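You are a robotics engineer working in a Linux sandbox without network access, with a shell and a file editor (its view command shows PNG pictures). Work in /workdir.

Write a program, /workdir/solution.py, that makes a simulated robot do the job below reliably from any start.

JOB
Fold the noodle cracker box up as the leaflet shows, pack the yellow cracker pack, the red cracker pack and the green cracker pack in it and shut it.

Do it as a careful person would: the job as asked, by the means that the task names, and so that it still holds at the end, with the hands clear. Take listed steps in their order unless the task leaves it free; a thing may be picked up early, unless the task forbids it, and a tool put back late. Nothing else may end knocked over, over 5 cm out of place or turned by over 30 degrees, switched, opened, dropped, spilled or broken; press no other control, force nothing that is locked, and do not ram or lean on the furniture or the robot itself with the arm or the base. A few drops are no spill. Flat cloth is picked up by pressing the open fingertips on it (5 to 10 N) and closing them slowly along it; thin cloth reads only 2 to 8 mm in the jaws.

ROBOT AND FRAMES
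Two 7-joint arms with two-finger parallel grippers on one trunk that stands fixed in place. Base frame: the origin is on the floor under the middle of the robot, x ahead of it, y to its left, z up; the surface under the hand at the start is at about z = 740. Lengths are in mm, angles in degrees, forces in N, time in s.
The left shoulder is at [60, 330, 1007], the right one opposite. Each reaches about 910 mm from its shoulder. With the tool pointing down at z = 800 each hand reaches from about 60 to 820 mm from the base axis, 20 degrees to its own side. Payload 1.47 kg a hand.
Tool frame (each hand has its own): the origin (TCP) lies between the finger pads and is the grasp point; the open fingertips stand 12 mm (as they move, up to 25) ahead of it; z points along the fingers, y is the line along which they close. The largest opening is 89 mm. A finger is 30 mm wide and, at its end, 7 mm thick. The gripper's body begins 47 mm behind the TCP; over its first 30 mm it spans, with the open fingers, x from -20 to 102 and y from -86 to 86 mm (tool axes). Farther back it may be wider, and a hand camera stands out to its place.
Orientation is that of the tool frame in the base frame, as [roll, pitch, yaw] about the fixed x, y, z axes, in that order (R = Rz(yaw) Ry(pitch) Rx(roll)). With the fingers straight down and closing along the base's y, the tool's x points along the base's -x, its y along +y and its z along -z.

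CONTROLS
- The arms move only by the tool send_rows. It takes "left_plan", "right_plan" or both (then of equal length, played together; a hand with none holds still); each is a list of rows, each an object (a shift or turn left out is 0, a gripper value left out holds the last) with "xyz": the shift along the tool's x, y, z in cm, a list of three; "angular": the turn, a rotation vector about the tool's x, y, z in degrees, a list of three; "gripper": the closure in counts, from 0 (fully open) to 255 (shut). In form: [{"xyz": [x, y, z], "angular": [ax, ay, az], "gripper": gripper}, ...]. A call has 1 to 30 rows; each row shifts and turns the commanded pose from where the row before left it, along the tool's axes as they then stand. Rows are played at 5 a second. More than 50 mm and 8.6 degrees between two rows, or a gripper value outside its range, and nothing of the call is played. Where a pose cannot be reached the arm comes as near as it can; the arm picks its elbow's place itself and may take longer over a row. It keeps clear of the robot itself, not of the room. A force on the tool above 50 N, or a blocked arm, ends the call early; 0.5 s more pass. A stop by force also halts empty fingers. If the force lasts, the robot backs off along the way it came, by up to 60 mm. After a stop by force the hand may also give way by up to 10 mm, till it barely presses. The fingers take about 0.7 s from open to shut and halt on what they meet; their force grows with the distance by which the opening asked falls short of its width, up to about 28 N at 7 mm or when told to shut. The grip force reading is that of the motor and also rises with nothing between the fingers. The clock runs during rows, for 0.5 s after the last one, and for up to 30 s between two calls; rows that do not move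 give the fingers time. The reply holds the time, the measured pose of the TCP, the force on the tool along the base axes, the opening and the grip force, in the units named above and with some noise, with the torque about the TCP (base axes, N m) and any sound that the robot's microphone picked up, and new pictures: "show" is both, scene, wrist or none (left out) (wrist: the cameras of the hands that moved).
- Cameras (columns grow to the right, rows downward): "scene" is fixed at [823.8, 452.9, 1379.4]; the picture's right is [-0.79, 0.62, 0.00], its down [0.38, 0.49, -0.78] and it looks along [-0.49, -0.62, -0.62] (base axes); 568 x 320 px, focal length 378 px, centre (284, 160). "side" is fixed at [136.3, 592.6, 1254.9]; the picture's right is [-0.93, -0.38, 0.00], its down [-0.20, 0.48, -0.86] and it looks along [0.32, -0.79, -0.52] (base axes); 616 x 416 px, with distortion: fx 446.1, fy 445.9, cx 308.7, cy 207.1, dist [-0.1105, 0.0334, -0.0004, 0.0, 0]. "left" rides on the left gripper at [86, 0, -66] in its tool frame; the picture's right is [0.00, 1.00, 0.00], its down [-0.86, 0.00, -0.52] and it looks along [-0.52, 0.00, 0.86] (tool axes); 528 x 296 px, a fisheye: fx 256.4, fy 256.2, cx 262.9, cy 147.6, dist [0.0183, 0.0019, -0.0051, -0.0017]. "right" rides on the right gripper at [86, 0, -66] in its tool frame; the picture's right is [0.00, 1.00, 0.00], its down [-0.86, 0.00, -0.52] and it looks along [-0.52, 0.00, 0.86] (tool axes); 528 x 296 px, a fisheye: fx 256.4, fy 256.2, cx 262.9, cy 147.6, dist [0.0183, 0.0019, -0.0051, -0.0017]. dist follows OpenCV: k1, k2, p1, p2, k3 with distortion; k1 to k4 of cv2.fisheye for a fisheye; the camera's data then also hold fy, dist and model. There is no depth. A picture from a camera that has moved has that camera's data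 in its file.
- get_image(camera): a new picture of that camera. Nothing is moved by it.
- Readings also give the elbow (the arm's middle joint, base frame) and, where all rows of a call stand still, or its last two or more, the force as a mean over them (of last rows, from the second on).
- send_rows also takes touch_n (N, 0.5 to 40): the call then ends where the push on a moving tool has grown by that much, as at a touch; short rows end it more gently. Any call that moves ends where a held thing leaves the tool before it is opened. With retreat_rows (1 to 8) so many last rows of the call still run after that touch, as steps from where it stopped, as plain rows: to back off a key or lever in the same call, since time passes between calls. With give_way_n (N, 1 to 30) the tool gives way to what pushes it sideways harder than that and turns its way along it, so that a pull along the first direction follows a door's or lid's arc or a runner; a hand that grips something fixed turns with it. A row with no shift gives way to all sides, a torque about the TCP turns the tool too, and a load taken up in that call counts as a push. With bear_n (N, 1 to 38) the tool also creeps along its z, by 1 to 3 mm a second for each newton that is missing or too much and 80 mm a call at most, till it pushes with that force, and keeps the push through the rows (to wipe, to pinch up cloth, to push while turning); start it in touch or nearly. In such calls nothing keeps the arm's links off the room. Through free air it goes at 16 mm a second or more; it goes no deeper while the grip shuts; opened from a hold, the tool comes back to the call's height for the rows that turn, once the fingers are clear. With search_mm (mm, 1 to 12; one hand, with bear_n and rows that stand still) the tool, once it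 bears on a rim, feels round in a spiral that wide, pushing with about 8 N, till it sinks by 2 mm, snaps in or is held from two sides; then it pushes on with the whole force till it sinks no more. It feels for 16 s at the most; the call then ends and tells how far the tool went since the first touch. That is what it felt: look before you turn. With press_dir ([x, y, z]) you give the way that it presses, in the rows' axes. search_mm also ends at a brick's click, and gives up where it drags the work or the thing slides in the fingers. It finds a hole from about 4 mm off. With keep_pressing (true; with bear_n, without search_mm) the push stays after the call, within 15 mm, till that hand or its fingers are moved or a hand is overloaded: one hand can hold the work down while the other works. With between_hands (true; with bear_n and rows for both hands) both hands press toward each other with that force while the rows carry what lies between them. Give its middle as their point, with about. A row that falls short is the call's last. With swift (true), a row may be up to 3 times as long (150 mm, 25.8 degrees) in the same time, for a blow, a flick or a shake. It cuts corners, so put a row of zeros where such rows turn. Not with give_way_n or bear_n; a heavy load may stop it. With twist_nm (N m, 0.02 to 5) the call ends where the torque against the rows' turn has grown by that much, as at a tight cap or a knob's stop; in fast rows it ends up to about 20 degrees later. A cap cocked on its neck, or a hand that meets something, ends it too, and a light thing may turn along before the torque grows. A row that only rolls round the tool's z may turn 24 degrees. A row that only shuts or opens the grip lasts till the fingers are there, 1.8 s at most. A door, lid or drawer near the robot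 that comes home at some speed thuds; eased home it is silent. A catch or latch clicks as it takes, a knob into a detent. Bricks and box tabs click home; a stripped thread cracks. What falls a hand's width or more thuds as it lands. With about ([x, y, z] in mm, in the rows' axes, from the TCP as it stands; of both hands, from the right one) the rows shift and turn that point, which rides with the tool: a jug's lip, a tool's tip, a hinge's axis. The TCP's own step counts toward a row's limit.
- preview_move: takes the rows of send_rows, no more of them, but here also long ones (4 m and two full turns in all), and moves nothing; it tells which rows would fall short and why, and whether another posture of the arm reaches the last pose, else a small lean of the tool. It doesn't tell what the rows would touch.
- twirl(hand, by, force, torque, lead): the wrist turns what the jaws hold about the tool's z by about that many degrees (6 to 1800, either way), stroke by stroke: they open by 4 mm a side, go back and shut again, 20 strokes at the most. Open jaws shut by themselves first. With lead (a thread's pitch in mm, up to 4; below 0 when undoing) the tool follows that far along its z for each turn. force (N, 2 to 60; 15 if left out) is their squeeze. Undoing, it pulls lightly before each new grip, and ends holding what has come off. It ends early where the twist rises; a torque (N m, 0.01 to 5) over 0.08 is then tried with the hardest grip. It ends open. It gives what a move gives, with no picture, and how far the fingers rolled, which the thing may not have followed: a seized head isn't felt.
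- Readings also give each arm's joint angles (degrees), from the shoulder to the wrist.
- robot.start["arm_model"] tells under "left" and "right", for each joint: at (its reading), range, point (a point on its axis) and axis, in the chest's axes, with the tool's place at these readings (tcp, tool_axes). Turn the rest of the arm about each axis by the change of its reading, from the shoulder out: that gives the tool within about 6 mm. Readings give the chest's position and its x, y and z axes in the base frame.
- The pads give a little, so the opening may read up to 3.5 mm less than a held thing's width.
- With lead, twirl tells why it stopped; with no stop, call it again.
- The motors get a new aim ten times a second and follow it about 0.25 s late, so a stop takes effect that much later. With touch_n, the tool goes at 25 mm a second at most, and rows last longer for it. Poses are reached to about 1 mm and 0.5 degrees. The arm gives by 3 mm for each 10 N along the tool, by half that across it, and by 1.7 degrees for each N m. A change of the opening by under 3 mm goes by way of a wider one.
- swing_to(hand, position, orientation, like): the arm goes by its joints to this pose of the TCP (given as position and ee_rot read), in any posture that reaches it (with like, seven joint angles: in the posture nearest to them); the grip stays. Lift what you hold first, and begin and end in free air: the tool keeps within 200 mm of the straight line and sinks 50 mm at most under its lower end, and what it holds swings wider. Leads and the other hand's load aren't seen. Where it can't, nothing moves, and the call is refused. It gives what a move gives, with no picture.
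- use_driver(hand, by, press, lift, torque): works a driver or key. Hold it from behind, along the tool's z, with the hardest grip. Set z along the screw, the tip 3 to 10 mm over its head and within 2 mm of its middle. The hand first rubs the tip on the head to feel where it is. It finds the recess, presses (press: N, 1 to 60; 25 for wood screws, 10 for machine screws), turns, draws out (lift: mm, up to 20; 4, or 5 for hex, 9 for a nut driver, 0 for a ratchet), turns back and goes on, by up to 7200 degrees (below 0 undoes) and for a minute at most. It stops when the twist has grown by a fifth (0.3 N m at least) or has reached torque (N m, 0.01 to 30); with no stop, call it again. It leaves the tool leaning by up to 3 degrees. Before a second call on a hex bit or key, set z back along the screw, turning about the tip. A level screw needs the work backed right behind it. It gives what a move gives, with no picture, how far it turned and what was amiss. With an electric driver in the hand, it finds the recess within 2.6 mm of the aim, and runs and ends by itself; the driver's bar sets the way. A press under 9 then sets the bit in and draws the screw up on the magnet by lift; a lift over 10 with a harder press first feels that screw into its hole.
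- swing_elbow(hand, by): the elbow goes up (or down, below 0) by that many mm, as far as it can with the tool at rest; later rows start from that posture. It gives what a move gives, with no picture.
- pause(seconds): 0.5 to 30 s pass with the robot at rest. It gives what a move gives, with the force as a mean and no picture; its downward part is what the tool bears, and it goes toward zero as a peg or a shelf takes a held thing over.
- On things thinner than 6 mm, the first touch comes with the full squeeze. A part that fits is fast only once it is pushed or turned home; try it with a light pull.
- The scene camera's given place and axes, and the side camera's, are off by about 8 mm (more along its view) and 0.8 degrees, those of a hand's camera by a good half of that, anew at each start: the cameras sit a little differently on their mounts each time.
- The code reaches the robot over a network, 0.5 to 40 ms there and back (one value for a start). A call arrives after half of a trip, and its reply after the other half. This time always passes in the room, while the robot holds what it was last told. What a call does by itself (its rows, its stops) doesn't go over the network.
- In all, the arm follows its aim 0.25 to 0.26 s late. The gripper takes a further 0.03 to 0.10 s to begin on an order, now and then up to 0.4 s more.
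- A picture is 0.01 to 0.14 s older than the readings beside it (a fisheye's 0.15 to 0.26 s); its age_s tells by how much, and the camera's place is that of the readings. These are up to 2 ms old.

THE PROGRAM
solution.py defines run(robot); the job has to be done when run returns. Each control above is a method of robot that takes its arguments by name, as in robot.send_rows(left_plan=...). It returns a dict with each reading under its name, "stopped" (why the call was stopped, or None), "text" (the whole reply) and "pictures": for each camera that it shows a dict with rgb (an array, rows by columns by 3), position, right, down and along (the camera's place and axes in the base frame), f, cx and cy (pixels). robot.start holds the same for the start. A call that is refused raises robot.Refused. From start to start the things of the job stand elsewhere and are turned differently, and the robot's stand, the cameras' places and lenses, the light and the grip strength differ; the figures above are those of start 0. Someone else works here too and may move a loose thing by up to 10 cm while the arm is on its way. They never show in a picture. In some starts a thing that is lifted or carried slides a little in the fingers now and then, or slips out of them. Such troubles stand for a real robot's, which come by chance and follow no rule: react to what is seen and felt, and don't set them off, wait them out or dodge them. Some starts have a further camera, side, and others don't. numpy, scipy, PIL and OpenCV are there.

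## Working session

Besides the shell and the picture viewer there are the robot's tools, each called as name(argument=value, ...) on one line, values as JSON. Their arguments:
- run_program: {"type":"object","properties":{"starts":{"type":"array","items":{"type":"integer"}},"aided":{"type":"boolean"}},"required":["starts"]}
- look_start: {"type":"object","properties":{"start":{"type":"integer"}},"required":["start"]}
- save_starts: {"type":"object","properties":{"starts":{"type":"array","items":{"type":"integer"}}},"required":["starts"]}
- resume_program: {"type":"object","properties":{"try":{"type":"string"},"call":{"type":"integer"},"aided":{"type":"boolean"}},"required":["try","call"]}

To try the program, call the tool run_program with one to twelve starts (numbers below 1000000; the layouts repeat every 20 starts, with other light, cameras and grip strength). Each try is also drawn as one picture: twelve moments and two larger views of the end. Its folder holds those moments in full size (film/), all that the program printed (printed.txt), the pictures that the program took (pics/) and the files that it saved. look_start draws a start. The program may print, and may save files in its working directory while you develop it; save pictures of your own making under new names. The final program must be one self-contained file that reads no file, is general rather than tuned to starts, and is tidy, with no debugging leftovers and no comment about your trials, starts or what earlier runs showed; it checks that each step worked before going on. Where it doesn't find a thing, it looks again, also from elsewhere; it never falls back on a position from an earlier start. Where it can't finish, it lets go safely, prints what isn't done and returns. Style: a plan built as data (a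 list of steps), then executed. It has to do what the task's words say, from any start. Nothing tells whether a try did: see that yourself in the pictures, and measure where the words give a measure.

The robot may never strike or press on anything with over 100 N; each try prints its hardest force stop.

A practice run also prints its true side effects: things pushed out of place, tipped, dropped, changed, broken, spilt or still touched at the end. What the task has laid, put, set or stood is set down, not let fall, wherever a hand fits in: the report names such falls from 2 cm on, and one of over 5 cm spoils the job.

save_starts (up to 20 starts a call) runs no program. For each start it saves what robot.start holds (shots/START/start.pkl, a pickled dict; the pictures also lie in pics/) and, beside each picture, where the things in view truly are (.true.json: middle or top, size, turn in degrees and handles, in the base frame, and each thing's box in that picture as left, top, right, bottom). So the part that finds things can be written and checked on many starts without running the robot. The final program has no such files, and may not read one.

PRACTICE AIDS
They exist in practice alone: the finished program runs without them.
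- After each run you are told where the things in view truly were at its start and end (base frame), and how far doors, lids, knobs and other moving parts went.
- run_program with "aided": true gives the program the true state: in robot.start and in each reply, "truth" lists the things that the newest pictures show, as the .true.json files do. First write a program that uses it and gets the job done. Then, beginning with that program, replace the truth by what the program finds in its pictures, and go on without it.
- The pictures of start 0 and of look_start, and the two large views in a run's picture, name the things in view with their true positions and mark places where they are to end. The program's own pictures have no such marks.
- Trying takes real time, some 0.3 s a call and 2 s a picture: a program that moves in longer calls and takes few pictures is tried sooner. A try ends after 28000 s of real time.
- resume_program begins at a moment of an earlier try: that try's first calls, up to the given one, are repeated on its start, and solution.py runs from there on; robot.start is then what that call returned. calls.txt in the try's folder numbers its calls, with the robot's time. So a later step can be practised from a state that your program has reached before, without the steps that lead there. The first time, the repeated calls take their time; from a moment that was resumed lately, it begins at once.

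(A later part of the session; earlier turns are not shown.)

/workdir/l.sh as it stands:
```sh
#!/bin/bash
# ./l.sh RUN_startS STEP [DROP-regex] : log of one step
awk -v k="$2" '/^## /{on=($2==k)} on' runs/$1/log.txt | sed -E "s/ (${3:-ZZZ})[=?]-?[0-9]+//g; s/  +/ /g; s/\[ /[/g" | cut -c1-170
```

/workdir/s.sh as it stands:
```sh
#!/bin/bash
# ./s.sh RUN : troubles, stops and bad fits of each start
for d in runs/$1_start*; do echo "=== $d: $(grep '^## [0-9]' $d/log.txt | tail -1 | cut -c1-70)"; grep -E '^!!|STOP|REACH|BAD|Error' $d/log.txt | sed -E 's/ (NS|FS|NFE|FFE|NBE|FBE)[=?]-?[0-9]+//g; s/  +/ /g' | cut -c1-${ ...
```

View /workdir/pics/v.png

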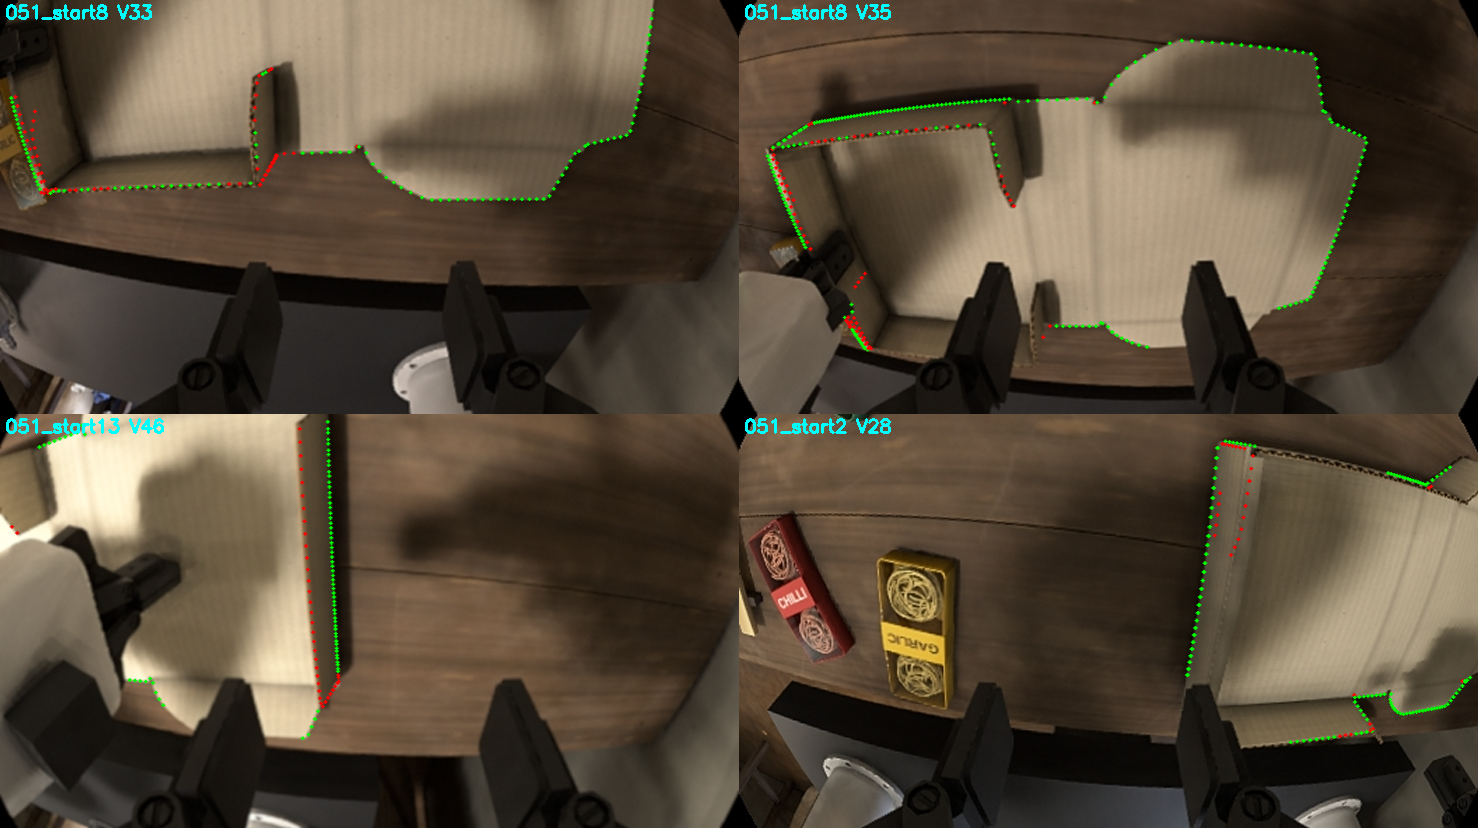

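run_program(starts=[2,18,13,8], aided=true)

```text
start 2: the program ran to its end; ended at 832 s after 610 calls; force stops 0; side effects: none; picture: runs/052_start2/film.png
truly, at the start (base frame, mm): noodle cracker box middle [431.0, -72.0, 741.0], turned -174.0 degrees; yellow cracker pack middle [332.0, 180.0, 750.0], turned -6.0 degrees; noodle cracker box inside top [431.0, -73.0, 743.0], turned -174.0 degrees; red cracker pack middle [356.0, 298.0, 750.0], turned -158.0 degrees; green cracker pack middle [537.0, 257.0, 750.0], turned 62.0 degrees; noodle cracker box back wall middle [443.0, -182.0, 741.0], turned to -0.0 degrees (shut 90.0, open 0.0); noodle cracker box left side middle [556.0, -58.0, 741.0], turned to 0.0 degrees (shut 90.0, open 0.0); noodle cracker box left back ear middle [567.0, -168.0, 741.0], turned to 0.0 degrees (shut 90.0, open 0.0); noodle cracker box right side middle [306.0, -85.0, 741.0], turned to 0.0 degrees (shut 90.0, open 0.0); noodle cracker box right back ear middle [318.0, -195.0, 741.0], turned to 0.0 degrees (shut 90.0, open 0.0); noodle cracker box front wall middle [419.0, 38.0, 741.0], turned to -0.0 degrees (shut 90.0, open 0.0); bamboo slat middle [405.0, 392.0, 756.0], turned 0.0 degrees; noodle cracker box lid middle [454.0, -287.0, 741.0], turned to 0.0 degrees (shut 90.0, open 0.0); bamboo slat middle [405.0, 446.0, 756.0], turned 0.0 degrees; noodle cracker box wall top middle [416.0, 66.0, 741.0], turned to -0.0 degrees (shut 90.0, open 0.0); box leaflet middle [712.0, -77.0, 873.0], turned -93.0 degrees
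truly, at the end (base frame, mm): noodle cracker box middle [373.0, 34.0, 741.0], turned -175.0 degrees; yellow cracker pack middle [311.0, 22.0, 753.0], turned 96.0 degrees; noodle cracker box inside top [373.0, 32.0, 743.0], turned -175.0 degrees; red cracker pack middle [437.0, 36.0, 753.0], turned -84.0 degrees; green cracker pack middle [373.0, 29.0, 753.0], turned 96.0 degrees; noodle cracker box left lid wing middle [497.0, -123.0, 843.0], turned to 50.8 degrees (shut 90.0, open 0.0); noodle cracker box lid flap middle [393.0, -176.0, 904.0], turned to 100.6 degrees (shut 90.0, open 0.0); noodle cracker box right lid wing middle [280.0, -144.0, 843.0], turned to 49.8 degrees (shut 90.0, open 0.0); noodle cracker box lid middle [390.0, -143.0, 831.0], turned to 19.6 degrees (shut 90.0, open 0.0); noodle cracker box left back ear middle [455.0, -43.0, 765.0], turned to 87.5 degrees (shut 90.0, open 0.0); box leaflet middle [712.0, -77.0, 873.0], turned -93.0 degrees; noodle cracker box back wall middle [383.0, -73.0, 754.0], turned to 32.3 degrees (shut 90.0, open 0.0); noodle cracker box left side middle [474.0, 44.0, 766.0], turned to 90.5 degrees (shut 90.0, open 0.0); noodle cracker box right back ear middle [307.0, -57.0, 765.0], turned to 89.0 degrees (shut 90.0, open 0.0); noodle cracker box right side middle [272.0, 24.0, 766.0], turned to 90.7 degrees (shut 90.0, open 0.0); noodle cracker box left front ear middle [437.0, 124.0, 765.0], turned to 89.6 degrees (shut 90.0, open 0.0)
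truly, parts that move: noodle cracker box back wall turns from 90 (shut) to 0 (open) degrees: -0 at the start, -1.3 to 47 on the way, 32.3 at the end; noodle cracker box left side turns from 90 (shut) to 0 (open) degrees: 0 at the start, 0 to 158.2 on the way, 90.5 at the end; noodle cracker box left back ear turns from 90 (shut) to 0 (open) degrees: 0 at the start, -69.7 to 166.8 on the way, 87.5 at the end; noodle cracker box right side turns from 90 (shut) to 0 (open) degrees: 0 at the start, 0 to 156.1 on the way, 90.7 at the end; noodle cracker box right back ear turns from 90 (shut) to 0 (open) degrees: 0 at the start, -63.4 to 164.5 on the way, 89 at the end; noodle cracker box front wall turns from 90 (shut) to 0 (open) degrees: -0 at the start, -0.1 to 90.7 on the way, 89.8 at the end; noodle cracker box lid turns from 90 (shut) to 0 (open) degrees: 0 at the start, -0.5 to 47.3 on the way, 19.6 at the end; noodle cracker box wall top turns from 90 (shut) to 0 (open) degrees: -0 at the start, -0.3 to 84 on the way, 71.5 at the end

start 18: the program ran to its end; ended at 861 s after 609 calls; force stops 0; side effects: none; picture: runs/052_start18/film.png
truly, at the start (base frame, mm): noodle cracker box middle [442.0, -292.0, 741.0], turned 148.0 degrees; yellow cracker pack middle [344.0, 33.0, 750.0], turned 25.0 degrees; noodle cracker box inside top [441.0, -293.0, 743.0], turned 148.0 degrees; red cracker pack middle [386.0, 220.0, 750.0], turned 4.0 degrees; green cracker pack middle [566.0, -1.0, 750.0], turned -86.0 degrees; noodle cracker box left back ear middle [490.0, -451.0, 741.0], turned to 0.0 degrees (shut 90.0, open 0.0); noodle cracker box back wall middle [383.0, -386.0, 741.0], turned to -0.0 degrees (shut 90.0, open 0.0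); noodle cracker box left side middle [549.0, -358.0, 741.0], turned to 0.0 degrees (shut 90.0, open 0.0); noodle cracker box left lid wing middle [425.0, -539.0, 741.0], turned to 0.0 degrees (shut 90.0, open 0.0); noodle cracker box lid middle [328.0, -476.0, 741.0], turned to -0.0 degrees (shut 90.0, open 0.0); noodle cracker box left front ear middle [608.0, -262.0, 741.0], turned to -0.0 degrees (shut 90.0, open 0.0); noodle cracker box front wall middle [500.0, -197.0, 741.0], turned to -0.0 degrees (shut 90.0, open 0.0); noodle cracker box right back ear middle [277.0, -319.0, 741.0], turned to 0.0 degrees (shut 90.0, open 0.0); noodle cracker box right side middle [335.0, -226.0, 741.0], turned to 0.0 degrees (shut 90.0, open 0.0); noodle cracker box wall top middle [514.0, -174.0, 741.0], turned to -0.0 degrees (shut 90.0, open 0.0); noodle cracker box right lid wing middle [228.0, -417.0, 741.0], turned to 0.0 degrees (shut 90.0, open 0.0)
truly, at the end (base frame, mm): noodle cracker box middle [373.0, 34.0, 741.0], turned -175.0 degrees; yellow cracker pack middle [308.0, 28.0, 753.0], turned 95.0 degrees; noodle cracker box inside top [374.0, 32.0, 743.0], turned -175.0 degrees; red cracker pack middle [439.0, 40.0, 753.0], turned 96.0 degrees; green cracker pack middle [374.0, 29.0, 753.0], turned -85.0 degrees; noodle cracker box left lid wing middle [496.0, -123.0, 843.0], turned to 53.7 degrees (shut 90.0, open 0.0); noodle cracker box lid flap middle [392.0, -175.0, 905.0], turned to 99.5 degrees (shut 90.0, open 0.0); noodle cracker box right lid wing middle [280.0, -143.0, 843.0], turned to 50.5 degrees (shut 90.0, open 0.0); noodle cracker box lid middle [389.0, -143.0, 832.0], turned to 19.6 degrees (shut 90.0, open 0.0); noodle cracker box left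 back ear middle [455.0, -43.0, 765.0], turned to 89.3 degrees (shut 90.0, open 0.0); noodle cracker box back wall middle [383.0, -73.0, 754.0], turned to 32.4 degrees (shut 90.0, open 0.0); noodle cracker box left side middle [474.0, 43.0, 766.0], turned to 90.2 degrees (shut 90.0, open 0.0); noodle cracker box right back ear middle [307.0, -57.0, 765.0], turned to 87.8 degrees (shut 90.0, open 0.0); box leaflet middle [800.0, -280.0, 873.0], turned -83.0 degrees; noodle cracker box right side middle [273.0, 25.0, 766.0], turned to 91.1 degrees (shut 90.0, open 0.0); noodle cracker box left front ear middle [438.0, 123.0, 765.0], turned to 89.6 degrees (shut 90.0, open 0.0)
truly, parts that move: noodle cracker box left back ear turns from 90 (shut) to 0 (open) degrees: 0 at the start, -66.3 to 169.1 on the way, 89.3 at the end; noodle cracker box back wall turns from 90 (shut) to 0 (open) degrees: -0 at the start, -1 to 52 on the way, 32.4 at the end; noodle cracker box left side turns from 90 (shut) to 0 (open) degrees: 0 at the start, -0.1 to 157.3 on the way, 90.2 at the end; noodle cracker box left lid wing turns from 90 (shut) to 0 (open) degrees: 0 at the start, 0 to 106.5 on the way, 53.7 at the end; noodle cracker box lid turns from 90 (shut) to 0 (open) degrees: -0 at the start, -0.3 to 47.8 on the way, 19.6 at the end; noodle cracker box left front ear turns from 90 (shut) to 0 (open) degrees: -0 at the start, -66.4 to 164.5 on the way, 89.6 at the end; noodle cracker box front wall turns from 90 (shut) to 0 (open) degrees: -0 at the start, -0.1 to 90.7 on the way, 89.7 at the end; noodle cracker box right back ear turns from 90 (shut) to 0 (open) degrees: 0 at the start, -68.9 to 165.6 on the way, 87.8 at the end

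start 13: the program ran to its end; ended at 395 s after 290 calls; force stops 0; side effects: gift box is still touched; picture: runs/052_start13/film.png
truly, at the start (base frame, mm): noodle cracker box middle [404.0, -216.0, 741.0], turned -158.0 degrees; yellow cracker pack middle [351.0, 81.0, 750.0], turned 90.0 degrees; noodle cracker box inside top [404.0, -217.0, 743.0], turned -158.0 degrees; red cracker pack middle [474.0, 85.0, 750.0], turned -102.0 degrees; green cracker pack middle [282.0, 88.0, 750.0], turned -91.0 degrees; noodle cracker box back wall middle [446.0, -318.0, 741.0], turned to -0.0 degrees (shut 90.0, open 0.0); noodle cracker box front wall middle [362.0, -113.0, 741.0], turned to -0.0 degrees (shut 90.0, open 0.0); noodle cracker box left side middle [520.0, -168.0, 741.0], turned to 0.0 degrees (shut 90.0, open 0.0); noodle cracker box right side middle [288.0, -264.0, 741.0], turned to 0.0 degrees (shut 90.0, open 0.0); noodle cracker box wall top middle [351.0, -88.0, 741.0], turned to -0.0 degrees (shut 90.0, open 0.0); noodle cracker box left back ear middle [562.0, -270.0, 741.0], turned to 0.0 degrees (shut 90.0, open 0.0); noodle cracker box left front ear middle [477.0, -64.0, 741.0], turned to -0.0 degrees (shut 90.0, open 0.0); noodle cracker box inner wall middle [341.0, -63.0, 741.0], turned to -0.0 degrees (shut 90.0, open 0.0); noodle cracker box right back ear middle [330.0, -366.0, 741.0], turned to 0.0 degrees (shut 90.0, open 0.0); noodle cracker box right front ear middle [245.0, -160.0, 741.0], turned to -0.0 degrees (shut 90.0, open 0.0); bamboo slat middle [405.0, 192.0, 756.0], turned 0.0 degrees
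truly, at the end (base frame, mm): noodle cracker box middle [400.0, -213.0, 741.0], turned -174.0 degrees; yellow cracker pack middle [351.0, 81.0, 750.0], turned 90.0 degrees; noodle cracker box inside top [400.0, -215.0, 743.0], turned -174.0 degrees; red cracker pack middle [474.0, 85.0, 750.0], turned -102.0 degrees; green cracker pack middle [282.0, 88.0, 750.0], turned -91.0 degrees; noodle cracker box left front ear middle [463.0, -123.0, 765.0], turned to 89.6 degrees (shut 90.0, open 0.0); noodle cracker box inner wall middle [392.0, -134.0, 767.0], turned to 96.1 degrees (shut 90.0, open 0.0); noodle cracker box front wall middle [391.0, -126.0, 766.0], turned to 89.4 degrees (shut 90.0, open 0.0); noodle cracker box wall top middle [392.0, -130.0, 790.0], turned to 83.0 degrees (shut 90.0, open 0.0); noodle cracker box right front ear middle [321.0, -137.0, 765.0], turned to 89.6 degrees (shut 90.0, open 0.0); noodle cracker box left side middle [501.0, -203.0, 766.0], turned to 91.0 degrees (shut 90.0, open 0.0); noodle cracker box right side middle [300.0, -223.0, 766.0], turned to 91.6 degrees (shut 90.0, open 0.0); noodle cracker box back wall middle [411.0, -323.0, 742.0], turned to 0.0 degrees (shut 90.0, open 0.0); noodle cracker box left back ear middle [527.0, -306.0, 766.0], turned to -36.8 degrees (shut 90.0, open 0.0); noodle cracker box right back ear middle [294.0, -329.0, 766.0], turned to -36.1 degrees (shut 90.0, open 0.0); noodle cracker box lid middle [421.0, -428.0, 742.0], turned to -0.0 degrees (shut 90.0, open 0.0)
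truly, parts that move: noodle cracker box back wall turns from 90 (shut) to 0 (open) degrees: -0 at the start, -1.5 to 0.3 on the way, 0 at the end; noodle cracker box front wall turns from 90 (shut) to 0 (open) degrees: -0 at the start, -0.1 to 90.7 on the way, 89.4 at the end; noodle cracker box left side turns from 90 (shut) to 0 (open) degrees: 0 at the start, 0 to 158.4 on the way, 91 at the end; noodle cracker box right side turns from 90 (shut) to 0 (open) degrees: 0 at the start, -0.2 to 157.6 on the way, 91.6 at the end; noodle cracker box wall top turns from 90 (shut) to 0 (open) degrees: -0 at the start, -0.4 to 84.7 on the way, 83 at the end; noodle cracker box left back ear turns from 90 (shut) to 0 (open) degrees: 0 at the start, -70.4 to 1.3 on the way, -36.8 at the end; noodle cracker box left front ear turns from 90 (shut) to 0 (open) degrees: -0 at the start, -70.5 to 165.4 on the way, 89.6 at the end; noodle cracker box inner wall turns from 90 (shut) to 0 (open) degrees: -0 at the start, -0 to 140.8 on the way, 96.1 at the end

start 8: the program ran to its end; ended at 705 s after 496 calls; force stops 0; side effects: none; picture: runs/052_start8/film.png
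truly, at the start (base frame, mm): noodle cracker box middle [500.0, -138.0, 741.0], turned -176.0 degrees; yellow cracker pack middle [308.0, 95.0, 750.0], turned -164.0 degrees; noodle cracker box inside top [500.0, -140.0, 743.0], turned -176.0 degrees; red cracker pack middle [255.0, 237.0, 750.0], turned -78.0 degrees; green cracker pack middle [452.0, 246.0, 750.0], turned -174.0 degrees; dowel cap middle [500.0, 380.0, 749.0], turned 90.0 degrees; noodle cracker box right side middle [374.0, -148.0, 741.0], turned to 0.0 degrees (shut 90.0, open 0.0); dowel cap middle [555.0, 380.0, 749.0], turned 90.0 degrees; dowel cap middle [500.0, 435.0, 749.0], turned 90.0 degrees; dowel cap middle [555.0, 435.0, 749.0], turned 90.0 degrees; noodle cracker box front wall middle [491.0, -28.0, 741.0], turned to -0.0 degrees (shut 90.0, open 0.0); noodle cracker box right front ear middle [366.0, -36.0, 741.0], turned to -0.0 degrees (shut 90.0, open 0.0); bamboo slat middle [355.0, 342.0, 756.0], turned 0.0 degrees; noodle cracker box back wall middle [508.0, -249.0, 741.0], turned to -0.0 degrees (shut 90.0, open 0.0); noodle cracker box right back ear middle [383.0, -258.0, 741.0], turned to 0.0 degrees (shut 90.0, open 0.0); bamboo slat middle [355.0, 396.0, 756.0], turned 0.0 degrees
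truly, at the end (base frame, mm): noodle cracker box middle [398.0, -62.0, 741.0], turned -175.0 degrees; yellow cracker pack middle [308.0, 95.0, 750.0], turned -164.0 degrees; noodle cracker box inside top [398.0, -64.0, 743.0], turned -175.0 degrees; red cracker pack middle [255.0, 237.0, 750.0], turned -78.0 degrees; green cracker pack middle [452.0, 246.0, 750.0], turned -174.0 degrees; noodle cracker box right lid wing middle [304.0, -230.0, 848.0], turned to 52.3 degrees (shut 90.0, open 0.0); noodle cracker box lid flap middle [415.0, -256.0, 915.0], turned to 98.3 degrees (shut 90.0, open 0.0); noodle cracker box wall top middle [391.0, 21.0, 790.0], turned to 76.2 degrees (shut 90.0, open 0.0); noodle cracker box left front ear middle [463.0, 27.0, 766.0], turned to 89.6 degrees (shut 90.0, open 0.0); noodle cracker box lid middle [413.0, -231.0, 838.0], turned to 23.9 degrees (shut 90.0, open 0.0); noodle cracker box inner wall middle [391.0, 17.0, 768.0], turned to 102.7 degrees (shut 90.0, open 0.0); noodle cracker box front wall middle [391.0, 24.0, 766.0], turned to 89.6 degrees (shut 90.0, open 0.0); noodle cracker box right back ear middle [331.0, -153.0, 766.0], turned to 87.7 degrees (shut 90.0, open 0.0); noodle cracker box left side middle [500.0, -54.0, 766.0], turned to 89.5 degrees (shut 90.0, open 0.0); noodle cracker box right side middle [297.0, -71.0, 766.0], turned to 89.7 degrees (shut 90.0, open 0.0); noodle cracker box right front ear middle [319.0, 14.0, 766.0], turned to 89.6 degrees (shut 90.0, open 0.0)
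truly, parts that move: noodle cracker box right side turns from 90 (shut) to 0 (open) degrees: 0 at the start, 0 to 158.2 on the way, 89.7 at the end; noodle cracker box front wall turns from 90 (shut) to 0 (open) degrees: -0 at the start, -0.1 to 90.7 on the way, 89.6 at the end; noodle cracker box right front ear turns from 90 (shut) to 0 (open) degrees: -0 at the start, -70 to 164 on the way, 89.6 at the end; noodle cracker box back wall turns from 90 (shut) to 0 (open) degrees: -0 at the start, -1.6 to 47.8 on the way, 34.2 at the end; noodle cracker box right back ear turns from 90 (shut) to 0 (open) degrees: 0 at the start, -69.9 to 167.3 on the way, 87.7 at the end; noodle cracker box wall top turns from 90 (shut) to 0 (open) degrees: -0 at the start, -0.2 to 86.6 on the way, 76.2 at the end; noodle cracker box inner wall turns from 90 (shut) to 0 (open) degrees: -0 at the start, -0 to 137 on the way, 102.7 at the end; noodle cracker box left side turns from 90 (shut) to 0 (open) degrees: 0 at the start, 0 to 158.1 on the way, 89.5 at the end
```

```bash
cd /workdir && ./s.sh 052 170 | grep -v 'V[0-3]\?[0-9] '; grep -c ELBOW runs/052*/log.txt
```

```text
=== runs/052_start13: ## 9 fold the inner wall over the ears and lock its tabs call 243 t 32
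288 393 press_tabs_:1268 R[-66.3 81.7 62.4] F[ 0.6 -0.2 0.6] w0 box[ 0.7 -1.2]0 FW=89 WT=83 IW=96 REACH rightrow 2 (row 2: the arm would meet the other arm; short by 7.0 
!! Could not fold the inner wall over the ears and lock its tabs: a pose is out of reach.
289 394 let_go:979 R[-66.6 82.2 63.5] F[ 0.1 -0.5 1.1] w0 box[ 0.7 -1.2]0 FW=89 WT=83 IW=96 REACH rightrow 1 (row 1: the arm would meet the other arm; short by 36.0 mm an
!! Could not fold the inner wall over the ears and lock its tabs: a pose is out of reach.
290 395 let_go:979 R[-66.6 82.2 63.5] F[ 0.2 -0.1 -0.8] w0 box[ 0.7 -1.2]0 FW=89 WT=83 IW=96 REACH rightrow 1 (row 1: the arm would meet the other arm; short by 38.0 mm a
!! Could not raise the hands: a pose is out of reach.
!! Not done: fold the inner wall over the ears and lock its tabs; move the box to where both hands reach the lid; turn in the near back ear; turn in the far back ear; cre
=== runs/052_start18: ## 22 shut the lid with its wings and flap inside call 592 t 834 frame
231 323 roll_inner_:1233 L[40.4 73.5 34.2] F[1.3 0.7 1.1] w32 box[1.5 1.4]-0 FW=90 WT=7 IW=119 STOP row 3 (left hand): the held thing left the tool; the comman
 V46 r share 0.69 n173 0.5s doubt[0.4 0.6 0.4] err[4.7 0.7]-0.5 BW*94 LID*32(20)! BAD
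536 760 spread_pack:1422 L[ 0.9 -4.7 15.1] F[ 0.5 -0.2 -0.2] w0 box[ 0.5 -0.1]1 WT=76 BW=33 LID?20 NW?51 FWG?54 FL=100 STOP row 1 (left hand): the force on the tool chang
!! Could not make room between them: the fingers do not fit between the packs.
 V61 l share 0.57 n202 0.4s doubt[0.6 0.2 0.2] err[0.9 0.4]-0.3 FBE89 FWG62(54)! NBE89 BAD
573 809 set_down:1374 L[ 0.4 -4.4 15.5] F[-0.4 -0.3 0.6] w52 box[0.5 1. ]1 WT=76 BW=33 LID?20 NW?51 FWG?54 FL=100 STOP row 4 (left hand): the force on the tool changed by
 V70 l share 0.71 n132 0.1s doubt[0.4 0.3 0.2] err[-0.2 -0.1]-0.5 BW89 FBE93 FWG75(54)! NBE89 BAD
606 858 tuck_wings:1447 L[ 145.6 -184.9 130.9] F[-0.1 -0.7 -0.7] w0 R[-146.7 -196.2 125.2] F[ 1.3 -0.4 0. ] w0 box[-4. -0.3]-0 WT?74 BW=32 LID=20 NW=50 FWG=54 FL=100 REAC
!! Could not shut the lid with its wings and flap inside: a pose is out of reach.
608 860 let_go:979 L[ 145.1 -183.4 142. ] F[-0.3 -0.4 0.8] w0 box[-4. -0.3]-0 WT?74 BW=32 LID=20 NW=50 FWG=54 FL=100 REACH left row 1 (row 1: the arm is stretched; short 
!! Could not shut the lid with its wings and flap inside: a pose is out of reach.
609 861 let_go:979 L[ 144.4 -182.7 145.9] F[0.8 0.4 0.2] w0 box[-4. -0.3]-0 WT?74 BW=32 LID=20 NW=50 FWG=54 FL=100 REACH left row 1 (row 1: the arm is stretched; short by
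!! Could not raise the hands: a pose is out of reach.
!! Not done: shut the lid with its wings and flap inside; press the front wall firm
=== runs/052_start2: ## 22 shut the lid with its wings and flap inside call 591 t 802 frame
225 297 roll_inner_:1233 L[40.3 73.8 34.5] F[1.1 1. 1.2] w34 box[-2.3 -0.3]0 FW=84 WT=5 IW=121 STOP row 1 (left hand): the held thing left the tool; the comman
226 299 roll_inner_:1233 L[40.9 73.8 27.9] F[1.4 0.8 0.4] w29 box[-2.3 -0.3]0 FW=88 WT=7 IW=131 STOP row 3 (left hand): the held thing left the tool; the comman
227 300 roll_inner_:1233 L[40.7 74.2 27.8] F[0.4 0.8 0.1] w29 box[-2.3 -0.3]0 FW=89 WT=6 IW=132 STOP row 1 (left hand): the held thing left the tool; the comman
229 303 roll_inner_:1233 L[39.3 76.2 23.8] F[ 0.6 0.5 -0.5] w23 box[-2.3 -0.3]0 FW=90 WT=10 IW=138 STOP row 2 (left hand): the held thing left the tool; the comman
445 598 raise_back_:1309 R[-107. -207.9 78.1] F[ 0.2 0.1 -0.2] w70 box[-1.4 -0.4]-0 WT=77 NW=50 FWG?51 FL=101 STOP row 7 (right hand): the arm was blocked (forearm on som
!! Could not raise the back wall and the lid: stopped in row 7 (right hand): the arm was blocked (forearm on something outside); the commanded pose is now the measured on
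 V48 l share 0.92 n213 0.1s doubt[0.2 0.4 0.1] err[0.5 4.1]0.6 FBE79 FWG51(51) FL97(101) NBE86 BAD
572 778 set_down:1374 L[-0.6 -5.8 15.7] F[ 0.5 -0.1 -0.4] w52 box[-1. -0.8]-0 WT=73 BW=32 LID?20 NW?50 FWG?51 FL=101 STOP row 4 (left hand): the force on the tool changed
607 829 tuck_wings:1447 L[ 144.5 -184.1 134.8] F[-0.4 -0.8 -1.1] w0 R[-143.4 -191.2 132.3] F[-0.2 0.8 -0.5] w0 box[-1.9 -0.6]-1 WT?72 BW=32 LID=20 NW=50 FWG=51 FL=101 REA
!! Could not shut the lid with its wings and flap inside: a pose is out of reach.
609 831 let_go:979 L[ 143.8 -183. 141.9] F[ 0.1 -0.1 -0.4] w0 box[-1.9 -0.6]-1 WT?72 BW=32 LID=20 NW=50 FWG=51 FL=101 REACH left row 1 (row 1: the arm is stretched; short
!! Could not shut the lid with its wings and flap inside: a pose is out of reach.
610 832 let_go:979 L[ 142.5 -181. 151.5] F[-0.6 0.6 -0.2] w0 box[-1.9 -0.6]-1 WT?72 BW=32 LID=20 NW=50 FWG=51 FL=101 REACH left row 1 (row 1: the arm is stretched; short 
!! Could not raise the hands: a pose is out of reach.
!! Not done: shut the lid with its wings and flap inside; press the front wall firm
=== runs/052_start8: ## 16 raise the back wall and the lid call 435 t 601 frame [398. -63. 
232 322 roll_inner_:1233 L[41.8 74.5 31.9] F[-0.1 0.7 2.2] w32 box[0.8 1.4]1 FW=89 WT=6 IW=125 STOP row 2 (left hand): the held thing left the tool; the comman
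255 356 press_tabs_:1266 L[42.7 81.1 2.5] F[-0. 0.5 2. ] w12 R[-66.9 83.9 51.9] F[-1.9 -0.8 5.1] w0 box[ 2.5 -0.9]1 FW=90 WT=82 IW=98 STOP row 2 (left hand): the held thi
 V43 r share 0.91 n92 0.3s doubt[0.7 0.3 0.3] err[ 1.1 -1.1]-0.2 FL*88(98)! BAD
 V46 r share 0.56 n274 1.2s doubt[0.4 0.4 0.3] err[ 4.5 -0.7]-0.2 BW*16 LID*33(22)! NW56(52) BAD
!! Could not raise the back wall and the lid: the back wall stands at 16 degrees only.
 V47 l share 0.62 n208 0.1s doubt[0.7 0.2 0.2] err[-0.6 1.2]-0.2 BW16 FBE85 FWG50(53) FL89(98)! NBE87 BAD
 V50 r share 0.56 n251 1.2s doubt[0.4 0.4 0.3] err[ 5.4 -0.4]-0.4 BW*16 LID*40(24)! BAD
!! Could not raise the back wall and the lid: the back wall stands at 16 degrees only.
!! Not done: raise the back wall and the lid; pack the yellow pack; pack the red pack; make room between them; pack the green pack; move the box to where both hands reach
runs/052_start13/log.txt:0
runs/052_start18/log.txt:0
runs/052_start2/log.txt:0
runs/052_start8/log.txt:0
```

```bash
cd /workdir; ./l.sh 052_start18 16 'NS|FS|NFE|FFE|NBE|FBE|FL|FWG|WT' | sed -n '11,26p'; ./l.sh 052_start18 19 'NS|FS|NFE|FFE|NBE|FBE|FL|FWG|WT|NW|LID|BW' | head -32 | cut -c1-140; ./l.sh 052_start18 20 'NS|FS|NFE|FFE|NBE|FBE|FL|FWG|WT|NW|LID|BW' | cut -c1-140
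```

```text
445 624 pinch_front:1017 L[51.8 83.1 18.3] F[0. 0.1 -0.1] w10 box[-0.5 -0.5]-0 NW=50
446 626 find_box:929 R[-47. -211.1 143.2] F[0.2 0.8 -0.6] w24 box[-0.5 -0.5]-0 NW=50
447 628 find_box:929 R[-76.1 -199.6 137.1] F[0.6 -0.6 -0.6] w47 box[-0.5 -0.5]-0 NW=50
449 632 find_box:929 R[-105.6 -190. 130.2] F[0.7 0.2 -0.1] w70 box[-0.5 -0.5]-0 NW=50
451 633 find_box:929 R[-105.8 -190. 130.1] F[-0.3 -0.2 0.1] w70 box[-0.5 -0.5]-0 NW=50
 V45 r share 0.95 n105 0.1s doubt[0.7 0.6 0.2] err[1.3 0.9]-0.1 FL98 NW50(50)
454 637 raise_back_:1309 R[-106.4 -209.4 18.3] F[0.7 0.3 -0.1] w70 box[-1.3 -0.9]0 NW=50 rj7=-171.2
455 638 raise_back_:1309 R[-104.7 -209.6 18.2] F[0.4 -0.2 0.2] w70 box[-1.3 -0.9]0 NW=50 rj7=-172.0
456 640 raise_back_:1310 R[-95.3 -208.6 17.7] F[0.6 2.8 3.7] w3 box[-1.5 -2.9]1 NW=89 rj7=-171.5
457 645 raise_back_:1316 R[-95.8 -72.4 124.5] F[-2. -2.6 -0.5] w3 box[-0.2 1.1]0/1 LID=3 NW=91
458 649 raise_back_:1317 R[-95.1 -107.4 104.4] F[-0.2 -1. 5.1] w3 box[0.7 -1. ]1 LID=48 NW=91
459 650 raise_back_:1319 R[-95.2 -121.1 112.7] F[-2.7 -0.7 -0.1] w3 box[-0.4 -1.9]1 BW=52 LID=24 NW=90
460 652 raise_back_:1320 R[-103. -120.7 113.5] F[-0.2 -0.2 -0.2] w70 box[-0.3 -0.9]1 BW?52 LID=20 NW=51
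461 653 raise_back_:1321 R[-104. -76.3 136.5] F[0.1 0.1 -0.3] w70 box[-0.3 -0.9]1 BW?52 LID=20 NW=51
462 654 let_go:979 R[-103.9 -75.9 239.6] F[-0.9 0.1 -0.9] w70 box[-0.3 -0.9]1 BW=33 LID?20 NW=51
463 655 let_go:977 L[50.4 82.6 18.9] F[0.4 0. 0. ] w29 box[-0.3 -0.9]1 BW=33 LID?20 NW=51
## 19 make room between them call 526 t 745 frame [398.5 -144.4 740. ] 4.6 box[0.6 0.4]0
527 747 find_box:929 L[-0.7 -4.7 239.4] F[-1.4 0.1 0.5] w70 box[0.6 0.4]0
528 750 find_box:929 L[20.3 70.8 239.6] F[0.4 0.8 0.1] w65 box[0.6 0.4]0
529 752 find_box:929 L[30.5 107.7 137. ] F[-0.6 0.2 0.1] w65 box[0.6 0.4]0
 V59 l share 0.64 n111 0.1s doubt[0.4 0.3 0.3] err[-0.5 0.1]-0.5 FBE91
531 754 look_at_pac:1337 L[10.4 33.9 127.4] F[0.2 0.3 0.9] w65 box[0.5 -0.1]1
532 756 look_at_pac:1337 L[-0.7 -3.9 123.7] F[0.3 0.3 -0.6] w70 box[0.5 -0.1]1
 V60 fit yellow at[-39. -1.7 3. ] err[-0.7 -0.7 0. ]0.6 tilt0 share 0.88
 V60 fit red at[39.9 -1. 3. ] err[-0.9 -0.3 0. ]-0.3 tilt0 share 1.00
534 758 spread_pack:1421 L[1.6 -5.9 30.9] F[0.2 -0.5 -0.4] w0 box[0.5 -0.1]1
535 758 spread_pack:1421 L[0.5 -5.4 29.6] F[0.1 0.7 0.4] w0 box[0.5 -0.1]1
536 760 spread_pack:1422 L[0.9 -4.7 15.1] F[0.5 -0.2 -0.2] w0 box[0.5 -0.1]1 STOP row 1 (left hand): the force on the tool changed by as muc
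!! Could not make room between them: the fingers do not fit between the packs.
537 762 let_go:979 L[-1.8 -4.2 239.6] F[0. 0.3 -0.2] w0 box[0.5 -0.1]1
538 765 clear_hands:988 L[0.8 129.3 240. ] F[-0.2 0.3 -0.2] w0 R[-20.2 -219.1 240.1] F[-0.7 0.5 0. ] w0 box[0.5 -0.1]1
539 766 clear_hands:988 L[0.8 129. 241.3] F[0.7 0.2 -0.2] w0 R[-20.2 -219.1 240.1] F[-0.8 0.2 -0.2] w0 box[0.5 -0.1]1
540 768 find_box:929 L[29. 80.7 188.6] F[0. -0.7 0.5] w60 box[0.5 -0.1]1
 V61 l share 0.57 n202 0.4s doubt[0.6 0.2 0.2] err[0.9 0.4]-0.3 FBE89 FWG62(54)! NBE89 BAD
542 769 find_box:929 L[29. 80.6 240.8] F[-0.8 0.1 -0.7] w60 box[0. 0.]0
543 771 find_box:929 L[31.3 109.8 134.1] F[0.1 -0.3 0.3] w60 box[0. 0.]0
 V62 l share 0.64 n157 0.2s doubt[0.3 0.3 0.2] err[-0.2 0.5]-0.3 FBE93 NBE90
545 774 look_at_pac:1337 L[9.8 33.5 128.4] F[1.2 -0.9 0.6] w67 box[0.2 -0.5]0
546 775 look_at_pac:1337 L[-1. -5.7 124.1] F[-0.6 0. 0.3] w67 box[0.2 -0.5]0
 V63 fit yellow at[-39.4 -2.4 3. ] err[-1.2 -0.6 0. ]0.6 tilt0 share 0.97
 V63 fit red at[40. -1.5 3. ] err[-0.9 -0.7 0. ]-0.2 tilt0 share 1.00
548 776 spread_pack:1421 L[0.3 -2.7 29.4] F[0.3 -0.3 -0.6] w0 box[0.2 -0.5]0
549 777 spread_pack:1421 L[0.2 -5. 30.7] F[1. -0.3 -0.4] w0 box[0.2 -0.5]0
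550 778 spread_pack:1422 L[0.8 -6.6 14.7] F[0.6 0.2 1.5] w0 box[0.2 -0.5]0
551 781 spread_pack:1423 L[-0.2 -5.8 15.7] F[0.2 0.4 2.3] w58 box[0.2 -0.5]0
552 782 look_at_pac:1337 L[-0.3 -7. 109.3] F[0.3 1.2 -0.9] w58 box[0.2 -0.5]0
553 783 look_at_pac:1337 L[0.4 -5.1 125.5] F[-0. -0.2 -0.5] w70 box[0.2 -0.5]0
 V64 fit yellow at[-63.9 -0.9 3. ] err[-0.7 -0.1 0. ]0.8 tilt0 share 0.84
## 20 pack the green pack call 554 t 783 frame [398.7 -143.6 740. ] 4.7 box[0.2 -0.5]0
555 784 let_go:979 L[1.2 -5. 239.5] F[-0.1 -0.6 0.7] w70 box[0.2 -0.5]0
556 788 clear_hands:988 L[-0.1 131.5 241.7] F[-1.4 0.4 0.2] w0 R[-19.8 -220.4 240.1] F[0.5 -0.1 0.3] w0 box[0.2 -0.5]0
557 789 clear_hands:988 L[0.1 131.6 241.7] F[-0.6 0.3 -0.1] w0 R[-19.8 -220.4 240.1] F[0.3 0.6 0.4] w0 box[0.2 -0.5]0
558 790 find_box:929 L[29.5 110.8 134.3] F[0.3 -0.3 -0.1] w62 box[0.2 -0.5]0
 V65 l share 0.68 n142 0.1s doubt[0.4 0.2 0.2] err[-0.5 -1. ]-0.5 FBE89 NBE88
560 793 pick_pack:1350 L[131.1 119. 137.2] F[0.7 -0.3 0.5] w62 box[0.5 1. ]1
561 794 pick_pack:1350 L[181.6 122. 137.7] F[0.1 -0.4 0.3] w62 box[0.5 1. ]1
 V66 fit green at[179. 129.4 0. ] err[1.1 0.8 0. ]0.2 tilt0 share 0.80
563 796 pick_pack:1350 L[178.7 127.5 52.9] F[-0. -0.3 1.2] w62 box[0.5 1. ]1
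 V67 fit green at[178.6 130. 0. ] err[0.6 0.4 0. ]-0.2 tilt0 share 0.95
565 797 pick_pack:1360 L[178.8 130.6 34.9] F[0.1 0.8 0.1] w62 box[0.5 1. ]1
566 797 pick_pack:1360 L[178.6 130.2 35.9] F[-0.1 0. 0.8] w62 box[0.5 1. ]1
567 799 pick_pack:1361 L[179.2 130.1 10.6] F[-0.4 1.4 0.4] w62 box[0.5 1. ]1
568 800 pick_pack:1362 L[178.5 130.7 12.8] F[0.3 0.1 -0.2] w52 box[0.5 1. ]1
569 804 carry_pack:1385 L[-0.8 -5.8 68.6] F[-0.3 0.3 -0.2] w52 box[0.5 1. ]1
 V68 fit green at[-0.4 -4.6 56. ] err[-0.3 0.6 -2. ]-0.4 tilt0 share 1.00
571 805 carry_pack:1393 L[-0.4 -5.6 68.8] F[-0.4 0. 0.2] w52 box[0.5 1. ]1
572 807 set_down:1372 L[-0.1 -4.1 22. ] F[0.7 -1.2 0.2] w52 box[0.5 1. ]1
573 809 set_down:1374 L[0.4 -4.4 15.5] F[-0.4 -0.3 0.6] w52 box[0.5 1. ]1 STOP row 4 (left hand): the force on the tool changed by as much
574 810 set_down:1375 L[0.7 -4. 15.3] F[-0.4 -0.3 1.7] w57 box[0.5 1. ]1
575 811 set_down:1376 L[0.6 -3.8 68.9] F[-0.7 0.8 -1. ] w57 box[0.5 1. ]1
576 812 look_at_pac:1337 L[0.6 -3.9 109.8] F[0.3 0.6 -1.4] w57 box[0.5 1. ]1
577 813 look_at_pac:1337 L[-0.4 -4.9 126.4] F[0.6 -0.2 -0.2] w70 box[0.5 1. ]1
 V69 fit green at[1.3 -4.2 3. ] err[0.3 1.2 0. ]0.0 tilt0 share 1.00
```

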